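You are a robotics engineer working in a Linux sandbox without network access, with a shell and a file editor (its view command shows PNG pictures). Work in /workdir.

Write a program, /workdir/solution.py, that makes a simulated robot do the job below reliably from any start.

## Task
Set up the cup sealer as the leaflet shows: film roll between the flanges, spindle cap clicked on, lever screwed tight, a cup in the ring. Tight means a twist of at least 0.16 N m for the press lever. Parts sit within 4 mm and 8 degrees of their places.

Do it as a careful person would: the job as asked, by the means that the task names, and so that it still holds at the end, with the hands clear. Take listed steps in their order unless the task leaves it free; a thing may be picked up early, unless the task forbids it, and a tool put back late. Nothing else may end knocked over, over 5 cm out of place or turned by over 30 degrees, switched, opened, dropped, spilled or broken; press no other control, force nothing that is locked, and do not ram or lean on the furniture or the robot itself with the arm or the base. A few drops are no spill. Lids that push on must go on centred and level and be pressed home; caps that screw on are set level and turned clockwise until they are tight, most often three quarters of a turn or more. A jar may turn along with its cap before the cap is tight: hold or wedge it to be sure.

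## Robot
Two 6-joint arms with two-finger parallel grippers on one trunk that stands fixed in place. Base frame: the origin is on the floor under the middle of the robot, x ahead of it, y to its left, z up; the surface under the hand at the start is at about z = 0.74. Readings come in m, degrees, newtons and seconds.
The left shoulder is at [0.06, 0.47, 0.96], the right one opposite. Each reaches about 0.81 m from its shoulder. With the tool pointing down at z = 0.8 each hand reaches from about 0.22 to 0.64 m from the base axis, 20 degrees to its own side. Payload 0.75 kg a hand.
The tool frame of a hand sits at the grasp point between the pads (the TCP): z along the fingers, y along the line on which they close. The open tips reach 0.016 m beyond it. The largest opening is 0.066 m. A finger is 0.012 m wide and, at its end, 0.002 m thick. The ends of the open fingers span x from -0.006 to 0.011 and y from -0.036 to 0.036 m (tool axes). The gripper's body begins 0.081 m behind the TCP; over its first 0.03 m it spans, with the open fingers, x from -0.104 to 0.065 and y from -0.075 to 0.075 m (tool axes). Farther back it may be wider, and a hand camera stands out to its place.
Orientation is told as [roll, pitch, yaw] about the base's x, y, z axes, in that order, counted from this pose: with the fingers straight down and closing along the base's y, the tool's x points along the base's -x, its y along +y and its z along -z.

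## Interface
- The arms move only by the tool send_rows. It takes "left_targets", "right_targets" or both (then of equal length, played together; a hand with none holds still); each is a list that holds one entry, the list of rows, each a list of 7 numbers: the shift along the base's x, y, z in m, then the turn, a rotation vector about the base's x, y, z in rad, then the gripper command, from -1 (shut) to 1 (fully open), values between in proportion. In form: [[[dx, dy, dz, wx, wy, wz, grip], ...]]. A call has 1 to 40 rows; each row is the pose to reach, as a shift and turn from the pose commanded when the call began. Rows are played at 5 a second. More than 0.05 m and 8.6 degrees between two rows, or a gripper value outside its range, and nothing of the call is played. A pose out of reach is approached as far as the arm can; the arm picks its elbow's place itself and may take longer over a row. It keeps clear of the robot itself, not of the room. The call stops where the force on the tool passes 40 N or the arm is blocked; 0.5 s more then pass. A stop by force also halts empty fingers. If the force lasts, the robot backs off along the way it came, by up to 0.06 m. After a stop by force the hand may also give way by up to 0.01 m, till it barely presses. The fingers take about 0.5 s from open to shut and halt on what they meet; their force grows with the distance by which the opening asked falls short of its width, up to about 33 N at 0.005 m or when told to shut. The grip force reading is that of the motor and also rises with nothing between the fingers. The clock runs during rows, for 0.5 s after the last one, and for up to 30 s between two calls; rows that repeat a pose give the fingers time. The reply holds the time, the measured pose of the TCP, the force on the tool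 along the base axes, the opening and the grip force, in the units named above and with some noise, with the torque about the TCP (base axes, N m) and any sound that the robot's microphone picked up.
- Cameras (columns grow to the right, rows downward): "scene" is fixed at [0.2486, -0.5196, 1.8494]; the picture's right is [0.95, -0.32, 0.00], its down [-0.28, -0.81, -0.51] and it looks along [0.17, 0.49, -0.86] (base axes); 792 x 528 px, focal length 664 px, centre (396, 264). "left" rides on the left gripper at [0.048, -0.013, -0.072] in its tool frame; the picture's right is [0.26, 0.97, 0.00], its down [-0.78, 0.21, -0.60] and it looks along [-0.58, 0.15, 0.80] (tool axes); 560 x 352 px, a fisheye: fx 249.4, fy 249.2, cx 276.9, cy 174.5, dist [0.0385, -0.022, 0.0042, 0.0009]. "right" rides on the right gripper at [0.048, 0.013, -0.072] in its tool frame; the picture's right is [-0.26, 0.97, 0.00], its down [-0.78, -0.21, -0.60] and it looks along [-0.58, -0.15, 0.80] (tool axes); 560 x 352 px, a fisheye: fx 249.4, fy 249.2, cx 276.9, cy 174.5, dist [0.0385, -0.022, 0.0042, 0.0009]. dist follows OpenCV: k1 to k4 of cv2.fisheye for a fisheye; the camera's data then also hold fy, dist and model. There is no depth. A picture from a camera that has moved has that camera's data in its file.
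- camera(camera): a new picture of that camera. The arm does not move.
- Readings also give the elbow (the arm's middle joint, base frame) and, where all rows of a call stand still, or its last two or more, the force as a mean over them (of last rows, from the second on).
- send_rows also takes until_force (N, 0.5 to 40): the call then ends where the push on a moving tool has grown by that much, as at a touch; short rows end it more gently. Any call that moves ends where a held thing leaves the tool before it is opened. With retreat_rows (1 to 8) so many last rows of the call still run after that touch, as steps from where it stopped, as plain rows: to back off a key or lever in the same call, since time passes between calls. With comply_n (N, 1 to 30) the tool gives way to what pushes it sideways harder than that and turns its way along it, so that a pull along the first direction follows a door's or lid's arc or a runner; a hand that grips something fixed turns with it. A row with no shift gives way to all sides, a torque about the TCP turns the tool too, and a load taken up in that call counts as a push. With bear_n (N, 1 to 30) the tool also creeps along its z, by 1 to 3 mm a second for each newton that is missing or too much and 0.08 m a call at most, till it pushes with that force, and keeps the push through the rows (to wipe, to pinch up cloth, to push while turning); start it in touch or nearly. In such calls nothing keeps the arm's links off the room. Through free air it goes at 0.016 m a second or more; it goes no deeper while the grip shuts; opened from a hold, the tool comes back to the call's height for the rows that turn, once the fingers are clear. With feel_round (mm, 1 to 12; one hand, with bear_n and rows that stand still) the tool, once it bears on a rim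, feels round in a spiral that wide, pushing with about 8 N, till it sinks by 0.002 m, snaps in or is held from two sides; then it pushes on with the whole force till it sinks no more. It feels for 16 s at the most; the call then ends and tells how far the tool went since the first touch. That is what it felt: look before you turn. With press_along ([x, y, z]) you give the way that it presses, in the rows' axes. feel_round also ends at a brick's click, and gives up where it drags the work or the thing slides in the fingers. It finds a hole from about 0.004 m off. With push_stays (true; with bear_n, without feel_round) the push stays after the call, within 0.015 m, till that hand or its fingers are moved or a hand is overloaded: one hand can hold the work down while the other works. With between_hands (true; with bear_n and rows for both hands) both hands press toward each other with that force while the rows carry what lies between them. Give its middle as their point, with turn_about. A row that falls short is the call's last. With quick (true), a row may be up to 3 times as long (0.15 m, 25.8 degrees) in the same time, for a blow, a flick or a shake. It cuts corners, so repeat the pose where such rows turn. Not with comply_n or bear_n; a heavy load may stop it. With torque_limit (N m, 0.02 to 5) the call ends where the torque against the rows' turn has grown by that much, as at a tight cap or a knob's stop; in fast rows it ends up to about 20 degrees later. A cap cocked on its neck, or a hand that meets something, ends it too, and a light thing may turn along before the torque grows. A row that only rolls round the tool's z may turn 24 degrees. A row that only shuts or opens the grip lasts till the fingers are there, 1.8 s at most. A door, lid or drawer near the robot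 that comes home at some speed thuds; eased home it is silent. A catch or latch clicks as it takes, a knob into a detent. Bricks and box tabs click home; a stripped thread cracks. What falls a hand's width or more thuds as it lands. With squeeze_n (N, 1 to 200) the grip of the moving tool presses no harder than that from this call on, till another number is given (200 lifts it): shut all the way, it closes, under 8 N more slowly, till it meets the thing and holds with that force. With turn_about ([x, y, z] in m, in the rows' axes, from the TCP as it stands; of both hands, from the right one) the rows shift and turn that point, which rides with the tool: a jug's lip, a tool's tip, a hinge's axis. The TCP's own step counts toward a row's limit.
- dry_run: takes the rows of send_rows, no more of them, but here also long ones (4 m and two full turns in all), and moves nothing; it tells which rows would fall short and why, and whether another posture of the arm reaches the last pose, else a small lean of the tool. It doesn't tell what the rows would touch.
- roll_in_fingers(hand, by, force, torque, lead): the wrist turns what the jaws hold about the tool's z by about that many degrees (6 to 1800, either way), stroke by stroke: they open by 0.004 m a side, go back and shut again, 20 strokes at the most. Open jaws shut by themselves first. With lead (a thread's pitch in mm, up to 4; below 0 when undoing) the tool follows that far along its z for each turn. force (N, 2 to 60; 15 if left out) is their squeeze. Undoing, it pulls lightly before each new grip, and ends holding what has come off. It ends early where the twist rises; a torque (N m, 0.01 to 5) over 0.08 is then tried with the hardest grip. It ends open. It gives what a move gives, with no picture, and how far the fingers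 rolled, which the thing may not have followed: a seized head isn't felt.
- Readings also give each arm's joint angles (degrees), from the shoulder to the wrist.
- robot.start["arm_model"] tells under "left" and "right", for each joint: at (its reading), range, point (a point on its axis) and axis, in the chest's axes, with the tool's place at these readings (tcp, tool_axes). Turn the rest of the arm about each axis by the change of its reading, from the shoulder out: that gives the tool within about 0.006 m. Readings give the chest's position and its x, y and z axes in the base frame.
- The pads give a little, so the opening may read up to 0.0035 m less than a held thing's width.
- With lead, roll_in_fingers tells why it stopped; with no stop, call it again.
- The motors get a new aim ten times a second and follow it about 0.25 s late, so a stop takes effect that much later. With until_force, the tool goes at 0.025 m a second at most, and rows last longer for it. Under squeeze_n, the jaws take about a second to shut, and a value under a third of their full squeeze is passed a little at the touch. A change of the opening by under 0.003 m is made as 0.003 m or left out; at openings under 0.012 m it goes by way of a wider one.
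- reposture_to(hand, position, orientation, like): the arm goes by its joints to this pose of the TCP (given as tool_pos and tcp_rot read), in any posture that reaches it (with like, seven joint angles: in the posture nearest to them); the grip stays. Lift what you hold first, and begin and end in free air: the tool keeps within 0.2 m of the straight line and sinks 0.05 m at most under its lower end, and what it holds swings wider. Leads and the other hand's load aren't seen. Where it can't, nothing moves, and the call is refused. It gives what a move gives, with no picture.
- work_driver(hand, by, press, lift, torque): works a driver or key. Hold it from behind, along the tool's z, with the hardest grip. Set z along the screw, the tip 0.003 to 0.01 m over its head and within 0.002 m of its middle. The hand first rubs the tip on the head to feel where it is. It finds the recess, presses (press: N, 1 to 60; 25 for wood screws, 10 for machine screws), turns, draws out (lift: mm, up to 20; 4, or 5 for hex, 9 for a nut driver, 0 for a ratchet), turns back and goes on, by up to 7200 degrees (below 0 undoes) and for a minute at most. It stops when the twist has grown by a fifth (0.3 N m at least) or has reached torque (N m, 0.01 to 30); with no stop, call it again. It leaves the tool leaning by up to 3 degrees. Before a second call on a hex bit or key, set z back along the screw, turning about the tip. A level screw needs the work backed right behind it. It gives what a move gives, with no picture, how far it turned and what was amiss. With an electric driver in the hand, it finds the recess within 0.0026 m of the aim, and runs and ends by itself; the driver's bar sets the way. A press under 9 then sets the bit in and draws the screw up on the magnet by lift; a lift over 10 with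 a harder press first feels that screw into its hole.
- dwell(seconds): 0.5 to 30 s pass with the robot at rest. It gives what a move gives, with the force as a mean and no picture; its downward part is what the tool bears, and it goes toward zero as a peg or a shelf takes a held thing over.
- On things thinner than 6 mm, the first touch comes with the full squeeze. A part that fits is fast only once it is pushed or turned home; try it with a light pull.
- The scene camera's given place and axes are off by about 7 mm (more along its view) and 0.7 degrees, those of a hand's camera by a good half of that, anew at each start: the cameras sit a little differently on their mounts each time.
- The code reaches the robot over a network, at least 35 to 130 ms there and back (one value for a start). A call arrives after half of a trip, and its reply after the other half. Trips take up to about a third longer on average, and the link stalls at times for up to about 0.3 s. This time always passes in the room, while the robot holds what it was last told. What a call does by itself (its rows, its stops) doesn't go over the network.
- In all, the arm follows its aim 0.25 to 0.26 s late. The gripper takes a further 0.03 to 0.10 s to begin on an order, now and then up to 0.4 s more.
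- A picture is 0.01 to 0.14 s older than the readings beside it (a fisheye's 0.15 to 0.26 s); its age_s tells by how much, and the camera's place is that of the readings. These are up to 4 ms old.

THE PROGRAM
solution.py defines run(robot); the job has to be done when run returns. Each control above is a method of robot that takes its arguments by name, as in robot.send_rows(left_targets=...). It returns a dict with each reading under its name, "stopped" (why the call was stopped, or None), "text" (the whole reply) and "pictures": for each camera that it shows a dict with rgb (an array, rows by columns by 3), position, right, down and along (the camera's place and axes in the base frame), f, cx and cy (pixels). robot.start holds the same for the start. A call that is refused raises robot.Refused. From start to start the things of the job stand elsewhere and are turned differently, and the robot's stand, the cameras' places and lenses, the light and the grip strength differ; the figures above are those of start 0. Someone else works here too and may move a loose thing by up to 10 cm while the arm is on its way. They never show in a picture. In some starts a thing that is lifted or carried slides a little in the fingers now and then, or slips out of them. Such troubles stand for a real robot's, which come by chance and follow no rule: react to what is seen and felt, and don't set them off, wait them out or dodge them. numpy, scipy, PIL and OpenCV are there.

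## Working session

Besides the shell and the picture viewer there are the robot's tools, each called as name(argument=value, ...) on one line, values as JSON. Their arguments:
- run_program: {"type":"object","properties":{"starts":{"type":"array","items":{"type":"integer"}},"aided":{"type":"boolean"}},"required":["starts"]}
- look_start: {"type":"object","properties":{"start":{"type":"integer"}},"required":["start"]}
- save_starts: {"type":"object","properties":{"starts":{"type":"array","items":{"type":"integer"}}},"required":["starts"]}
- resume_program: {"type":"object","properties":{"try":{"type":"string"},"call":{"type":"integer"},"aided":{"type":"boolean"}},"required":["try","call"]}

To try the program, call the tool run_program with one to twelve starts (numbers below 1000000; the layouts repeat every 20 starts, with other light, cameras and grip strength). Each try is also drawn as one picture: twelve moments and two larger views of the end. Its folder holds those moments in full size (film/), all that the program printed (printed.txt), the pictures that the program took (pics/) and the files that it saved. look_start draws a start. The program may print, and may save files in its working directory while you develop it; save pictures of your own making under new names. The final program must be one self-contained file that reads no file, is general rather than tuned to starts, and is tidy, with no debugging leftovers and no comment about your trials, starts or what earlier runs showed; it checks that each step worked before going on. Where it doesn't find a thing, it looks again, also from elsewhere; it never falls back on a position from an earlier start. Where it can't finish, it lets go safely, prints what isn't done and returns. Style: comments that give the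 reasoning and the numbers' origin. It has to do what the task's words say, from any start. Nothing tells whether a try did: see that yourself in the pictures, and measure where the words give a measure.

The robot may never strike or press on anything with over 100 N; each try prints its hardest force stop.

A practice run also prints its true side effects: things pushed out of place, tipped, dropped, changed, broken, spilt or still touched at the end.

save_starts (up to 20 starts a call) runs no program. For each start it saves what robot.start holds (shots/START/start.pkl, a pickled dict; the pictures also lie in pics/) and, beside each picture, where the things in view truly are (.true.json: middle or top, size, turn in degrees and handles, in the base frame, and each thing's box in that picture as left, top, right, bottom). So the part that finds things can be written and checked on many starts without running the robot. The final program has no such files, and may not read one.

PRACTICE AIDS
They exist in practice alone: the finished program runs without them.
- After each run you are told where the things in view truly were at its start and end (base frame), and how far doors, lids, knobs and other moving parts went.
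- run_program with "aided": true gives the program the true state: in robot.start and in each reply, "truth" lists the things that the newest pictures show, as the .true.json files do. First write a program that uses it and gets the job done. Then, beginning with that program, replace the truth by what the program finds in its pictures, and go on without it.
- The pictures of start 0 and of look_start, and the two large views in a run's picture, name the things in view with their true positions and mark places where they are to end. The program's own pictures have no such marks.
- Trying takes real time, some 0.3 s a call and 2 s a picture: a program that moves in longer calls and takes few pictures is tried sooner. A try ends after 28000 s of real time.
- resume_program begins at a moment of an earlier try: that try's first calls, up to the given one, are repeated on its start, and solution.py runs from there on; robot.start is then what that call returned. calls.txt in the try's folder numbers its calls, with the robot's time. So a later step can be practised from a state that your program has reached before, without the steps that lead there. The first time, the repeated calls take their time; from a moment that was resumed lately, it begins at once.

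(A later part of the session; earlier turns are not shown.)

View /workdir/tmp/m.png

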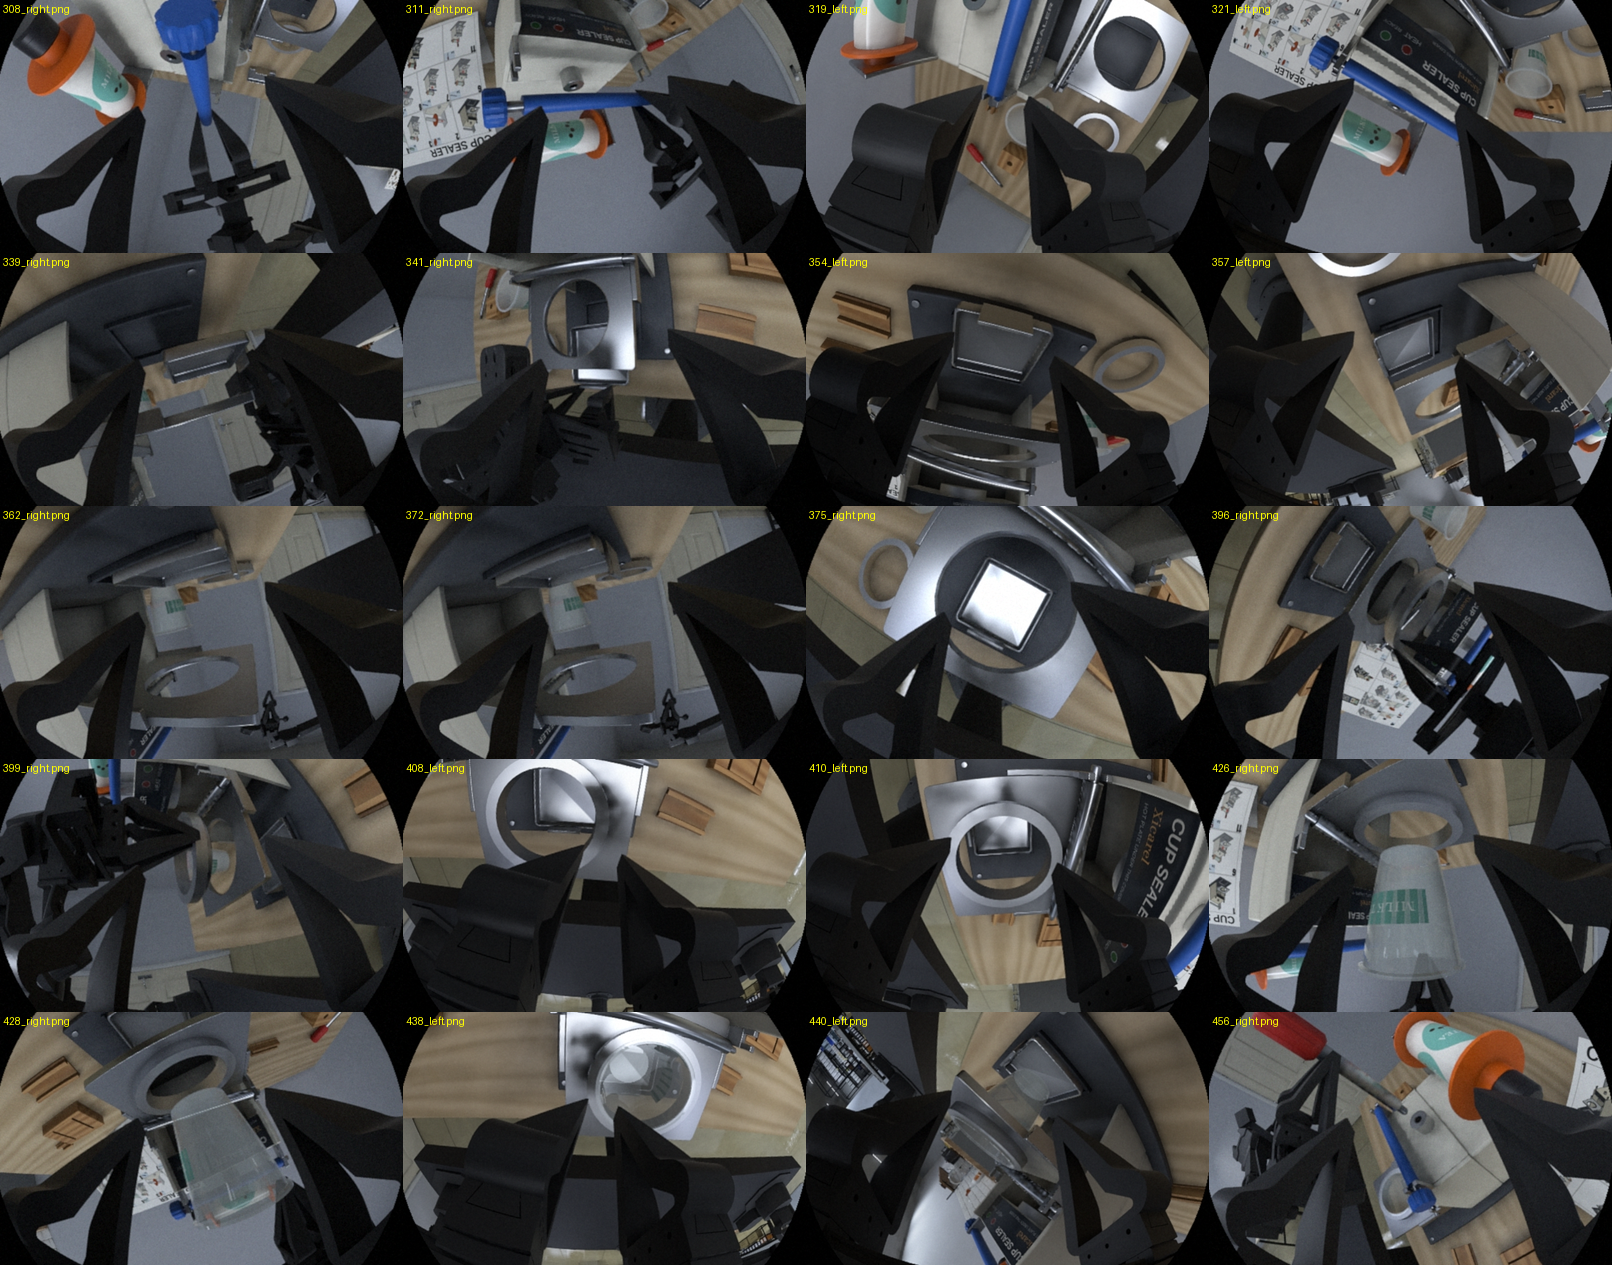

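```bash
cd /workdir && P=runs/061_start413/pics; python3 mont.py tmp/m.png 2 1.5 $P/410_left.png $P/424_left.png $P/426_right.png $P/428_right.png $P/438_left.png $P/440_left.png; sed -n 395,425p runs/061_start413/calls.txt | tr '\n' ';'; cat src/l_plan.py
```

```text
395 1232.6 s send_rows;396 1232.7 s camera;397 1235.5 s send_rows;398 1236.9 s send_rows;399 1238.8 s send_rows;400 1242.1 s send_rows;401 1242.2 s camera;402 1251.7 s send_rows;403 1255.9 s send_rows;404 1256.0 s camera;405 1263.6 s send_rows;406 1263.8 s camera;407 1272.8 s send_rows;408 1276.2 s send_rows;409 1276.3 s camera;410 1283.2 s send_rows;411 1286.1 s send_rows;412 1287.5 s send_rows;413 1288.9 s send_rows;414 1291.7 s send_rows;415 1294.6 s send_rows;416 1297.0 s send_rows;417 1298.2 s send_rows;418 1299.6 s send_rows;419 1302.6 s send_rows;420 1302.7 s camera;421 1310.8 s send_rows;422 1310.8 s camera;423 1320.3 s send_rows;424 1320.4 s camera;425 1322.8 s send_rows;# ---------------------------------------------------------------- choosing a grip

# What each joint should have to spare. A nearly straight elbow or wrist makes the hand's place unsteady.
SPARE = np.array([10, 10, 22, 10, 14, 10]) * DEG
TIGHTEST = -0.2  # the least comfort with which a part that is already in the fingers is put in
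LAST_RESORT, ASTRAY, HOPELESS = 0.05, -1.2, -5


def comfort(hand, runs, opening, ignore=()):
    """How well an arm manages runs of tool poses: 1 with enough to spare at every joint and 10 mm all round
    (4 mm for the fingers), below 0 not at all."""
    Q = hand.posture(runs)
    rating = np.minimum((np.minimum(Q - LOWEST, HIGHEST - Q) / SPARE).min((-1, -2)), 2.0)
    rating[np.abs(np.diff(Q, axis=-2)).max((-1, -2), initial=0) > 60 * DEG] = -1
    balls = hand_balls(hand.side, opening)
    balls[:FINGER_BALLS, 3] -= 6 * MM
    ignore = (*ignore, *(name for name in hand.room.things if name.startswith(tuple(SENSE))))  # the other arm will make way
    for k in range(Q.shape[-2]):
        good = rating > TIGHTEST
        if good.any():
            rating[good] = np.minimum(rating[good], hand.room.gaps(hand.side, Q[good][:, k], balls, ignore) / 0.01)
    return rating


def merit(*comforts, cost=0.0):
    """Chiefly the least of some comforts, up to 1; far below 0 where one of them is nil."""
    least = functools.reduce(np.minimum, comforts)
    return np.where(least > 0, np.minimum(least, 1) + 0.05 * sum(comforts) - cost, -9)


def best_index(ratings):
    return np.unravel_index(ratings.argmax(), ratings.shape)


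def backed(tools):
    """Runs that lead to these tool poses along the fingers."""
    return tools[..., None, :, :] @ shifts(np.outer((0, 0.3, 0.6, 1), (0, 0, -STAND_OFF)))


def spun(part, poses):
    """The poses at every turn about a round part's axis, along a new first dimension."""
    angles = np.arange(0, 360, 10) * DEG if part.is_round else [0.0]
    return twists(np.outer(angles, (0, 0, 1, 0, 0, 0)))[:, None] @ poses


def rate_taking(hand, tools, opening):
    """The comfort of going in to these grips. Those within 15 mm and 20 degrees of one that has failed are a last resort."""
    rating = comfort(hand, backed(tools), opening)
    for missed in hand.missed:
        off = inv(missed) @ tools
        alike = (np.linalg.norm(off[..., :3, 3], axis=-1) < 0.015) & (np.minimum(off[..., 2, 2], np.abs(off[..., 1, 1])) > 0.94)
        rating[alike] = np.minimum(rating[alike], LAST_RESORT)
    return rating


def rate_picking(hand, part, grips):
    tools = part.pose @ spun(part, grips.poses)
    lifted = shifts(np.outer((0.5, 1), EZ * LIFT)) @ tools[..., None, :, :]
    # The command leads the hand by up to 8 mm, and the robot won't follow one that meets its own platform.
    led = comfort(hand, shift(-0.008 * EX) @ backed(tools), grips.opening, set(hand.room.things) - {"furniture"})
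    return np.min([rate_taking(hand, tools, grips.opening), comfort(hand, lifted, grips.width, (part.name,)),
                   np.maximum(led, LAST_RESORT)], axis=0)


def rate_moving(hand, part, places, in_part, width):
    """For tool poses in the part's frame: the comfort of taking the part through some places and leaving it at the last."""
    runs = places @ in_part[..., None, :, :]
    leaving = comfort(hand, backed(runs[..., -1, :, :]), width + 0.008, (part.name,))
    return np.minimum(comfort(hand, runs, width, (part.name,)), leaving)


def rate_placing(hand, part, seat, in_part, grips):
    """The comfort of putting the part safely in a seat, for each of the seat's variants along a new first dimension."""
    worths = np.full(len(seat.worths), -1) if grips.in_bore and seat.play else seat.worths  # no room for the spindle
    sealer = hand.calibration.sealer()
    return np.array([np.minimum(rate_moving(hand, part, sealer @ seat.approach(variant), in_part, grips.width), worth)
                     for variant, worth in enumerate(worths)])


def choose_grip(hands, part, seat):
    """The merit, the hand, the family of grips and the tool pose in the part's frame that best serve both picking and
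    placing. The merit is under ASTRAY if the grip serves for picking only, and under HOPELESS if there is none."""
    options = [(-9, None, None, None)]
    for hand in hands:
        for grips in part.grips:
            picking = rate_picking(hand, part, grips)
            usable = np.flatnonzero(picking.max(0) > 0)
            if len(usable):
                in_part, picking, costs = spun(part, grips.poses[usable]), picking[:, usable], grips.costs[usable]
                placing = rate_placing(hand, part, seat, in_part, grips).max((0, 1))
                ratings = np.maximum(merit(picking.max(0), placing, cost=costs), merit(picking.max(0), cost=costs) - 3)
                k = ratings.argmax()
                options.append((ratings[k], hand, grips, in_part[picking[:, k].argmax(), k]))
    return max(options, key=lambda option: option[0])


def choose_handover(giver, seat):
    """How the other hand best takes a held part over: the merit, the giving tool's pose, the family of grips and the taking
    tool's pose in the part's frame. If none of its grips serves for the seat, the part will have to be handed back."""
    part, taker, room, options = giver.held, giver.other, giver.room, [(-9, None, None, None)]
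    # The hands meet in front of the sealer, where both reach in many ways.
    places = room.lots.uniform((0.25, -0.2, 0.9), (0.5, 0.25, 1.2), (5000, 3))
    tools = twists(np.c_[Rotation.random(5000, random_state=3).as_rotvec(), places])
    tools = tools[tools[:, 1, 2] * SENSE[giver.side] > 0]
    tools = tools[room.distance((tools @ part.in_hand)[:, :3] @ (*part.centre, 1), room.own["left"] + room.own["right"]) > 0.07]
    tools = tools[comfort(giver, backed(tools), OPEN, (part.name,)) > 0.9][:250]
    giving = hand_shape(giver.opening + 0.013)
    for grips in part.grips:
        in_part, balls = spun(part, grips.poses), hand_balls(taker.side, grips.opening)
        serves = rate_placing(taker, part, seat, in_part, grips).max((0, 1)).clip(0, 1)

        def gaps(shape, poses):
            centres = balls[:, :3] @ poses[..., :3, :3].swapaxes(-1, -2) + poses[..., None, :3, 3]
            return (shape.distance(centres.reshape(-1, 3)).reshape(centres.shape[:-1]) - balls[:, 3]).min(-1)

        # The hands keep apart while the one comes and while the other goes.
        held = part.in_hand @ in_part
        apart_by = np.minimum(gaps(giving, backed(held)).min(-1), gaps(giving, shift((0, 0, 0.5 * STAND_OFF)) @ held))
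        worth = merit(np.minimum(apart_by / 0.02, 2), np.minimum(1 + gaps(part.shape, in_part[0]) / 0.004, 1),
                      cost=grips.costs - 1.5 * serves)
        best = np.argsort((room.lots.uniform(0, 0.1, worth.shape) - worth).ravel())[:60]
        takers = tools[:, None] @ held.reshape(-1, 4, 4)[best]
        # With each wrist on its own side, the forearms can't cross.
        wrists = (takers[..., 1, 3] - HAND * takers[..., 1, 2]) - (tools[:, 1, 3] - HAND * tools[:, 1, 2])[:, None]
        ratings = worth.ravel()[best] + merit(comfort(taker, backed(takers), grips.opening, (part.name,)),
                                              np.minimum(wrists * SENSE[giver.side] / 0.1 - 2, 1)) - 1
        i, k = best_index(ratings)
        options.append((ratings[i, k], tools[i], grips, in_part.reshape(-1, 4, 4)[best[k]]))
    return max(options, key=lambda option: option[0])


def choose_slide(hands, part, short):
    """For a part that is `short` of its seat: how near to it the best new grip brings it, the hand, the family
    of grips and the tool pose in the part's frame."""
    options = [(-9, None, None, None, None)]
    for hand in hands:
        for grips in part.grips:
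            in_part = spun(part, grips.poses)
            costs = np.broadcast_to(grips.costs, in_part.shape[:2])
            taking = rate_taking(hand, part.pose @ in_part, grips.opening)
            in_part, costs, taking = in_part[taking > 0], 0.3 * costs[taking > 0], taking[taking > 0]
            costs += 3 * np.maximum(WELL_BENT - 6 * DEG - hand.posture(part.pose @ in_part)[:, 2], 0)
            for end in np.arange(0, max(short - 0.012 * part.is_round, MM), 0.012) if len(taking) else []:
                places = np.array([hand.calibration.sealer() @ part.seat.short_by(d) for d in stations(short, end)])
                moving = rate_moving(hand, part, places @ spin_of(part, inv(places[0]) @ part.pose), in_part, grips.width)
                ratings = merit(taking, moving, cost=costs + 0.3 * (end > 0) + 0.6 * end / short)
                options.append((ratings.max(), end, hand, grips, in_part[ratings.argmax()]))
    return max(options, key=lambda option: option[0])


def choose_stroke(hands, part):
    """The longest clockwise stroke, up to 100 degrees, with which a hand can turn a standing part by its first family of
    grips: its angle, the hand and the tool pose in the part's frame at which it begins."""
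    grips, options = part.grips[0], []
    for hand in hands:
        in_part = spun(part, grips.poses)[::-1]
        tools = part.pose @ in_part
        steps = comfort(hand, np.stack([tools, np.roll(tools, -1, axis=0)], axis=2), grips.opening, (part.name,))
        steps[effort(hand.posture(tools) - hand.posture(np.roll(tools, -1, axis=0))) > 0.15] = -1  # near a wrist flip
        least, elbows = rate_taking(hand, tools, grips.opening), hand.posture(tools)[..., 2]
        for count in range(1, 11):
            least = np.minimum(least, np.roll(steps, 1 - count, axis=0))
            elbows = np.minimum(elbows, np.roll(elbows, -1, axis=0))
            # The strain of a tight handle adds to the friction's reading, so the elbow has to be better bent than elsewhere.
            too_straight = np.maximum(WELL_BENT + 12 * DEG - elbows, 0)
            ratings = merit(least, cost=0.2 * grips.costs - 0.35 * math.log(count) + 2 * too_straight)
            options.append((ratings.max(), count * 10 * DEG, hand, in_part[best_index(ratings)]))
    rating, angle, hand, in_part = max(options, key=lambda option: option[0])
    if rating < -1:
        raise Trouble("neither hand can turn the %s" % part.name)
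    return angle, hand, in_part


class Poke:
    """A push with a fingertip that brings a part, `short` of its seat, nearer to it. Under the tray the hand's lean
    has to change on the way, so the best start is bred from random ones and then followed as far as it goes."""

    STEP, GAP = 0.008, 0.007

    def __init__(self, hand, part, short):
        self.hand, self.part, self.lots, spread = hand, part, hand.room.lots, part.spread
        self.way = hand.calibration.sealer()[:3, :3] @ part.seat.way
        turns = twists(np.c_[Rotation.random(9000, random_state=2).as_rotvec(), np.zeros((9000, 3))])
        # Close to the robot only a push from the side fits, and so narrowly that chance would seldom hit on it.
        sideways = [frame(leaning(-EZ, np.cross(EZ, self.way), lean), side * self.way)
                    for lean in range(-72, 73, 4) for side in (-1, 1)]
        turns = np.r_[turns[(turns[:, 2, 2] < 0.1) & (turns[:, :3, 2] @ self.way > 0)], np.repeat(sideways, 16, axis=0)]
        buttons = apply(part.pose, part.buttons)[self.lots.integers(len(part.buttons), size=len(turns))]
        tips = np.outer(self.lots.choice((-0.5, 0.5), len(turns)), (0, spread, 0)) + (3.5 * MM, 0, TIP - 2 * MM)
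        for scatter in np.array([8, 4, 2, 1.5]) * DEG:
            tools, costs = self._touching(turns, buttons, tips)
            ratings = np.minimum(comfort(hand, self._along(tools, [0, min(short, self.STEP)]), spread, (part.name,)),
                                 comfort(hand, backed(shift(-self.GAP * self.way) @ tools), spread)).clip(max=1.2) - costs
            best = np.repeat(np.argsort(-ratings)[:40], 12)
            self.rating, self.path = ratings[best[0]], [tools[best[0]]]
            turn, button, tip = turns[best[0]], buttons[best[0]], tips[best[0]]
            turns, buttons, tips = self._scattered(turns[best], scatter), buttons[best], tips[best]
        self.end = short
        for gone in np.linspace(0, short, math.ceil(short / self.STEP) + 1)[1:]:
            turns = self._scattered(np.tile(turn, (120, 1, 1)), 3 * DEG)
            tools, costs = self._touching(turns, button[None], tip[None])
            tools = self._along(tools, [gone])
            ratings = np.minimum(comfort(hand, tools, spread, (part.name,)), 1.2) - costs - 0.01 * (np.arange(120) > 0)
            if ratings.max() < min(0.4, self.rating - 0.1):
                break
            turn, self.end, self.rating = turns[ratings.argmax()], short - gone, min(self.rating, ratings.max())
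            self.path.append(tools[ratings.argmax(), 0])
        self.merit = self.rating - 0.3 * (self.end > 0) - self.end / short if self.rating > 0 and self.end < short else -9

    def _scattered(self, turns, scatter):
        """The turns, all but the first a little changed."""
        changes = self.lots.normal(0, scatter, (len(turns), 6)) * (1, 1, 1, 0, 0, 0)
        changes[0] = 0
        return twists(changes) @ turns

    def _along(self, tools, distances):
        return shifts(np.outer(distances, self.way)) @ tools[:, None]

    def _touching(self, turns, buttons, tips):
        """The tool poses at which the fingers just touch the part, and their costs: a straight push is best,
        and it has to be the tip that touches."""
        tools, left = shifts(buttons - 0.02 * self.way) @ turns @ shifts(-tips), np.full(len(turns), 0.02)
        balls = hand_balls(self.hand.side, self.part.spread)[:FINGER_BALLS]
        for _ in range(3):
            local = inv(self.part.pose) @ tools
            centres = balls[:, :3] @ local[:, :3, :3].transpose(0, 2, 1) + local[:, None, :3, 3]
            gaps = (self.part.shape.distance(centres.reshape(-1, 3)).reshape(len(tools), -1) - balls[:, 3]).min(1)
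            tools[:, :3, 3] += np.outer(gaps, self.way)
            left -= gaps
        return tools, 0.15 * (1 - turns[:, :3, 2] @ self.way) + 100 * np.maximum(left - 0.012, 0)


def spin_of(part, T):
    """The turn about a round part's axis that comes nearest to T."""
    return pose(rot_z(math.atan2(T[1, 0] - T[0, 1], T[0, 0] + T[1, 1]) * part.is_round))
```

View /workdir/tmp/m.png

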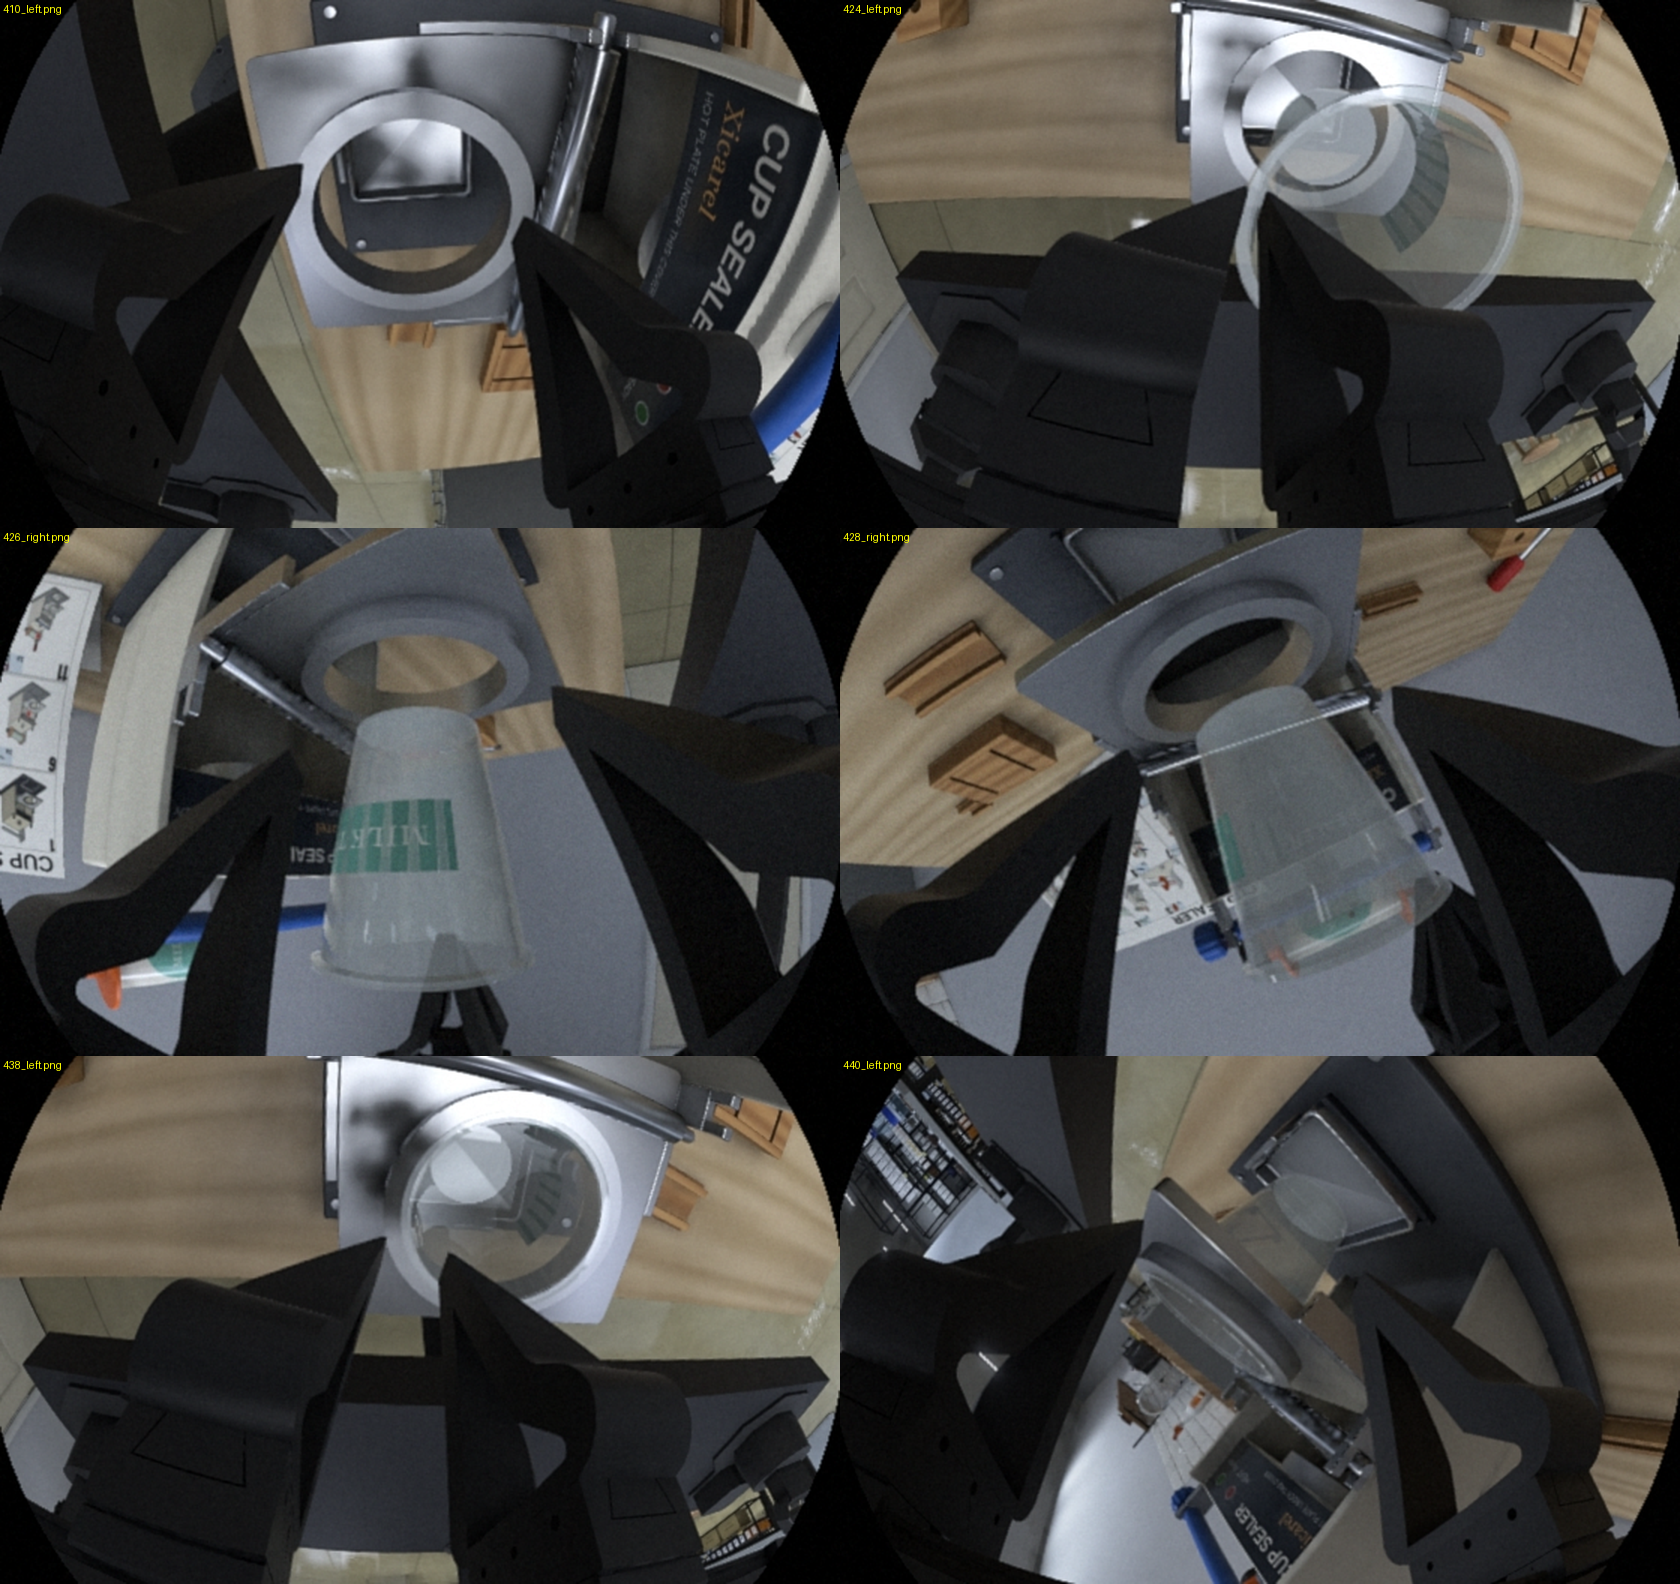

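```bash
cd /workdir && P=runs/061_start413/pics; python3 mont.py tmp/m.png 3 1.0 $P/274_left.png $P/276_right.png $P/278_right.png $P/289_left.png $P/291_left.png $P/306_left.png $P/319_left.png $P/321_left.png $P/341_right.png $P/354_left.png $P/375_right.png $P/408_left.png; sed -n 1,200p src/j_parts.py
```

```text
# ---------------------------------------------------------------- the parts and how they are found

# Colours as ranges of log green, log red/green and log blue/green, each less that of the table's wood in the
# same camera, which takes out the exposure and the colour cast.
COLOURS = {
    "orange": ((-1.6, 0.35, -1.8), (0.3, 1.0, -0.15)),
    "red": ((-1.8, 0.45, -0.1), (0.0, 1.6, 0.45)),
    "blue": ((-1.3, -0.9, 0.42), (0.3, -0.25, 1.2)),
    "teal": ((-0.5, -0.8, 0.0), (0.8, -0.22, 0.35)),
    "film": ((-0.1, -0.8, 0.05), (1.5, -0.06, 0.35)),
    "grey": ((-0.65, -0.2, 0.09), (1.5, -0.06, 0.36)),
    "black": ((-4.0, -0.28, 0.08), (-0.45, -0.01, 0.5)),
    "brown": ((-0.9, 0.06, -0.45), (0.3, 0.3, -0.06)),
    "wood": ((-1.5, -0.05, -0.45), (0.5, 0.3, 0.08)),
}
BITS = {name: 1 << k for k, name in enumerate(COLOURS)}


def tones(view):
    r, g, b = cv2.split(np.log(cv2.GaussianBlur(view.rgb.astype(np.float32), (0, 0), 0.7) + 6))
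    return cv2.merge([g, r - g, b - g])


def wood_tone(views):
    """The table's tone in the views of one camera."""
    points = grid(np.arange(0.27, 0.8, 0.02), np.arange(-0.55, 0.6, 0.02), [TABLE + MM])
    samples = []
    for view in views:
        pixels, seen = view.sees(points, margin=0)
        samples.append(view.lookup(tones(view), pixels[seen]))
    return np.median(np.concatenate(samples), axis=0)


def colour_bits(view):
    """For each pixel, a bit for each of the colours."""
    if view.colours is None:
        relative = tones(view) - view.wood.astype(np.float32)
        view.colours = sum((cv2.inRange(relative, *COLOURS[name]) > 0) * np.uint16(bit) for name, bit in BITS.items())
    return view.colours


def round_about(radius, z, count=12):
    a = np.arange(count) * 2 * math.pi / count
    return np.c_[radius * np.cos(a), radius * np.sin(a), np.full(count, z)]


def on_axis(low, high, count=10):
    return np.c_[np.zeros((count, 2)), np.linspace(low, high, count)]


def lying(height, rise=0.0):
    """A round part on its side with its z along the table's x, rising by an angle."""
    return pose(rot_y((90 - rise) * DEG), (0, 0, height * MM))


def standing(height=0.0, upside_down=False):
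    return pose(rot_x(math.pi * upside_down), (0, 0, height * MM))


class Part:
    """A thing to be found: its shape, where it has which colour, the ways in which it comes lying on the table or on
    its rest, and further ways in which it can lie after a fall."""

    def __init__(self, name, shape, paint, lies, falls=(), rest=None, is_round=True, glints=False):
        self.name, self.shape, self.lies, self.falls = name, shape, lies, list(falls)
        self.is_round, self.glints = is_round, glints
        self.paint = {colour: np.array(points, float) * MM for colour, points in paint.items()}
        self.rest = rest  # length, width and height of the wooden rest on which it comes
        self.centre = np.mean(shape.bounds, axis=0)
        self.buttons, self.spread = (), 0.0  # where a fingertip may push it home, and the hand's opening for that
        self.seat = self.entry = self.grips = self.weight = self.fastening = None
        self.flat = 0.0  # of a flat part, the height of the plane that stays where it is if the part lies upside down
        self.ends_alike = self.hollow = self.fastened = self.done = False
        self.troubles = 0
        self.pose = self.origin = self.in_hand = None  # where it is, where it was picked up, and its pose in the tool's frame

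    def goes(self, seat, weight, *grips):
        self.seat, self.entry, self.weight, self.grips = seat, self.entry or seat, weight, grips
        return self

    def on_rest(self, T):
        """Whether the part, at this pose, lies at the height of its rest."""
        return self.rest is not None and abs(T[2, 3] - TABLE - self.lies[0][2, 3]) < 5 * MM and abs(T[2, 2]) < 0.3

    def its_rest(self):
        """The rest under the part as (shape, pose)."""
        length, width, height = self.rest
        return (Shape().box((-length / 2, length / 2), (-width / 2, width / 2), (0, height), edges=False),
                on_table(*self.middle[:2], math.atan2(self.pose[1, 2], self.pose[0, 2])))

    @property
    def middle(self):
        return apply(self.pose, self.centre)

    def spins(self, lie, step):
        """The turns on the table that make a difference to a way of lying."""
        return np.arange(0, 360, 360 if self.is_round and abs(lie[2, 2]) > 0.99 else step) * DEG

    def reversed(self, T):
        return turned(T, math.pi * T[:3, 0], apply(T, self.centre))

    def mouth_evidence(self, views, T):
        """Above 0 if the views show a hollow part's mouth where this pose has it, below 0 if it's at the other end.
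        The middle of the mouth has under half of its rim's brightness, that of the closed end about as much."""
        evidence = 0.0
        for view in views:
            for sign, end in ((1, T), (-1, self.reversed(T))):
                face = end @ shift((0, 0, 2 * self.centre[2]))
                middle, rim = (view.lookup(view.rgb, pixels[seen]).mean(1) for radius in (6, 14.5)
                               for pixels, seen in [view.sees(apply(face, round_about(radius, 0, 24) * MM), (self.name,))])
                if unit(view.pose[:3, 3] - face[:3, 3]) @ face[:3, 2] > 0.5 and min(len(middle), len(rim)) > 12:
                    evidence += sign * np.clip(math.log(0.7 * (np.median(rim) + 2) / (np.median(middle) + 2)), -0.4, 0.4)
        return evidence

    def colour_share(self, views, T):
        """How much of the part's first colour shows where it would be at this pose."""
        colour, points = next(iter(self.paint.items()))
        hits = np.concatenate([view.lookup(colour_bits(view), pixels[seen]) & BITS[colour] > 0
                               for view in views for pixels, seen in [view.sees(apply(T, points), (self.name,))]])
        return (hits.sum() + 0.5) / (len(hits) + 1)

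    def fit(self, views, T, shift_doubt, turn_doubt, height_doubt=1.5 * MM, tilt_doubt=1 * DEG):
        """Fit the part about a pose in which it rests on something."""
        middle = shift(apply(T, self.centre))
        spread = np.diag([tilt_doubt, tilt_doubt, turn_doubt, shift_doubt, shift_doubt, height_doubt])
        if self.is_round:
            spread[:3] -= np.outer(T[:3, 2], T[:3, 2]) @ spread[:3]
        by_hue = self.glints and middle[2, 3] < TABLE + 0.06  # hue tells steel from the wooden table, not from the sealer
        if by_hue and abs(T[2, 2]) < 0.5:  # from afar, the ends of a steel rod hardly show
            spread[3:, 3:] += 5 * MM * np.outer(T[:3, 2], T[:3, 2])
        fit = track([v.hues() for v in views] if by_hue else views, self.shape, middle, spread, inv(middle) @ T, (self.name,))
        fit.colour = self.colour_share(views, fit.pose)
        # True places reach a share of 0.5 to 0.8, and a colour of 0.7 or more unless they are seen edge-on.
        # Steel that mirrors the table loses one side's hue edge.
        fit.believable = fit.support > 30 and fit.share > 0.42 - 0.04 * by_hue and (fit.colour > 0.5 or fit.share > 0.6)
        return fit


class Finder:
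    """Searches views for parts. Their colours, laid on level planes and averaged over the views, propose places;
    a fit of the edges decides."""

    STEP, RISE = 0.004, 0.008

    def __init__(self, views, low=(0.2, -0.72), high=(0.9, 0.72)):
        self.views, self.layers = views, {}
        self.xs, self.ys = (np.arange(a, b, self.STEP) for a, b in zip(low, high))
        self.open = [self._open(view) for view in views]

    @staticmethod
    def _open(view):
        """Where a view shows the table, or what stands on it, rather than the sealer or the leaflet."""
        pixels = grid(np.arange(1, view.height, 4), np.arange(1, view.width, 4))[:, ::-1]
        rays = view.rays(pixels) @ view.pose[:3, :3].T
        points = view.pose[:3, 3] + rays * ((TABLE + MM - view.pose[2, 3]) / np.minimum(rays[:, 2:], -0.05))
        loose = [name for name in view.blockers if name not in ("sealer", "leaflet", "furniture")]
        seen = view.sees(points, loose, 0)[1] & (rays[:, 2] < -0.05)
        seen = cv2.erode(seen.reshape(-1, len(range(1, view.width, 4))).astype(np.uint8), np.ones((3, 3), np.uint8))
        return cv2.resize(seen, (view.width, view.height), interpolation=cv2.INTER_NEAREST) > 0

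    def layer(self, level, colour):
        """For each point of a level plane, the share of the views that show this colour there."""
        if level not in self.layers:
            points = grid(self.xs, self.ys, [TABLE + level * self.RISE]).reshape(len(self.xs), -1, 3)
            votes, total = np.zeros((len(BITS), *points.shape[:2]), np.float32), 0.3
            for view, is_open in zip(self.views, self.open):
                local = apply(inv(view.pose), points).astype(np.float32)
                pixels = view.project(local)
                weight = cv2.remap(is_open.view(np.uint8), pixels, None, cv2.INTER_NEAREST) * (local[..., 2] > 0)
                weight = weight * (0.35 / np.linalg.norm(local, axis=2))  # near views count more
                bits, total = cv2.remap(colour_bits(view), pixels, None, cv2.INTER_NEAREST), total + weight
                for vote, bit in zip(votes, BITS.values()):
                    vote += weight * (bits & bit > 0)
            self.layers[level] = dict(zip(BITS, (255 * votes / total).astype(np.uint8)))
        return np.pad(self.layers[level][colour] / np.float32(255), 60)

    def proposals(self, part, lies, count):
        """The poses at which the part's colours are there and end where the part ends, the best first."""
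        found, size, layer = [], (len(self.xs), len(self.ys)), functools.cache(self.layer)
        for lie in lies:
            terms, plane = [], grid(*[np.arange(-0.22, 0.22, 0.005)] * 2, [0])
            gap = np.min([part.shape.distance(apply(inv(lie), plane + (0, 0, z))) for z in np.arange(0, 0.21, 0.008)], axis=0)
            rim = plane[(gap > 0.007) & (gap < 0.012)]
            for (colour, points), weight in zip(part.paint.items(), (1,) if len(part.paint) == 1 else (0.7, 0.3)):
                points = apply(lie, points)
                halo = rim[cKDTree(points[:, :2]).query(rim[:, :2])[0] < 0.05] + (0, 0, points[:, 2].mean())
                halo = halo[::len(halo) // 24 + 1]
                terms += [(colour, points, weight / len(points)), (colour, halo, -0.5 * weight / len(halo)),
                          ("wood", halo, 0.3 * weight / len(halo))]
            spins = part.spins(lie, 6)
            scores = np.zeros((len(spins), *size), np.float32)
            for score, spin in zip(scores, spins):
                for colour, points, weight in terms:
                    for x, y, z in points @ rot_z(spin).T:
                        i, j = 60 + int(round(x / self.STEP)), 60 + int(round(y / self.STEP))
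                        score += weight * layer(round(z / self.RISE), colour)[i:i + size[0], j:j + size[1]]
            for _ in range(count):
                k, i, j = np.unravel_index(scores.argmax(), scores.shape)
                found.append((float(scores[k, i, j]), on_table(self.xs[i], self.ys[j], spins[k]) @ lie))
                similar = np.abs(wrap(spins - spins[k])) < 35 * DEG
```

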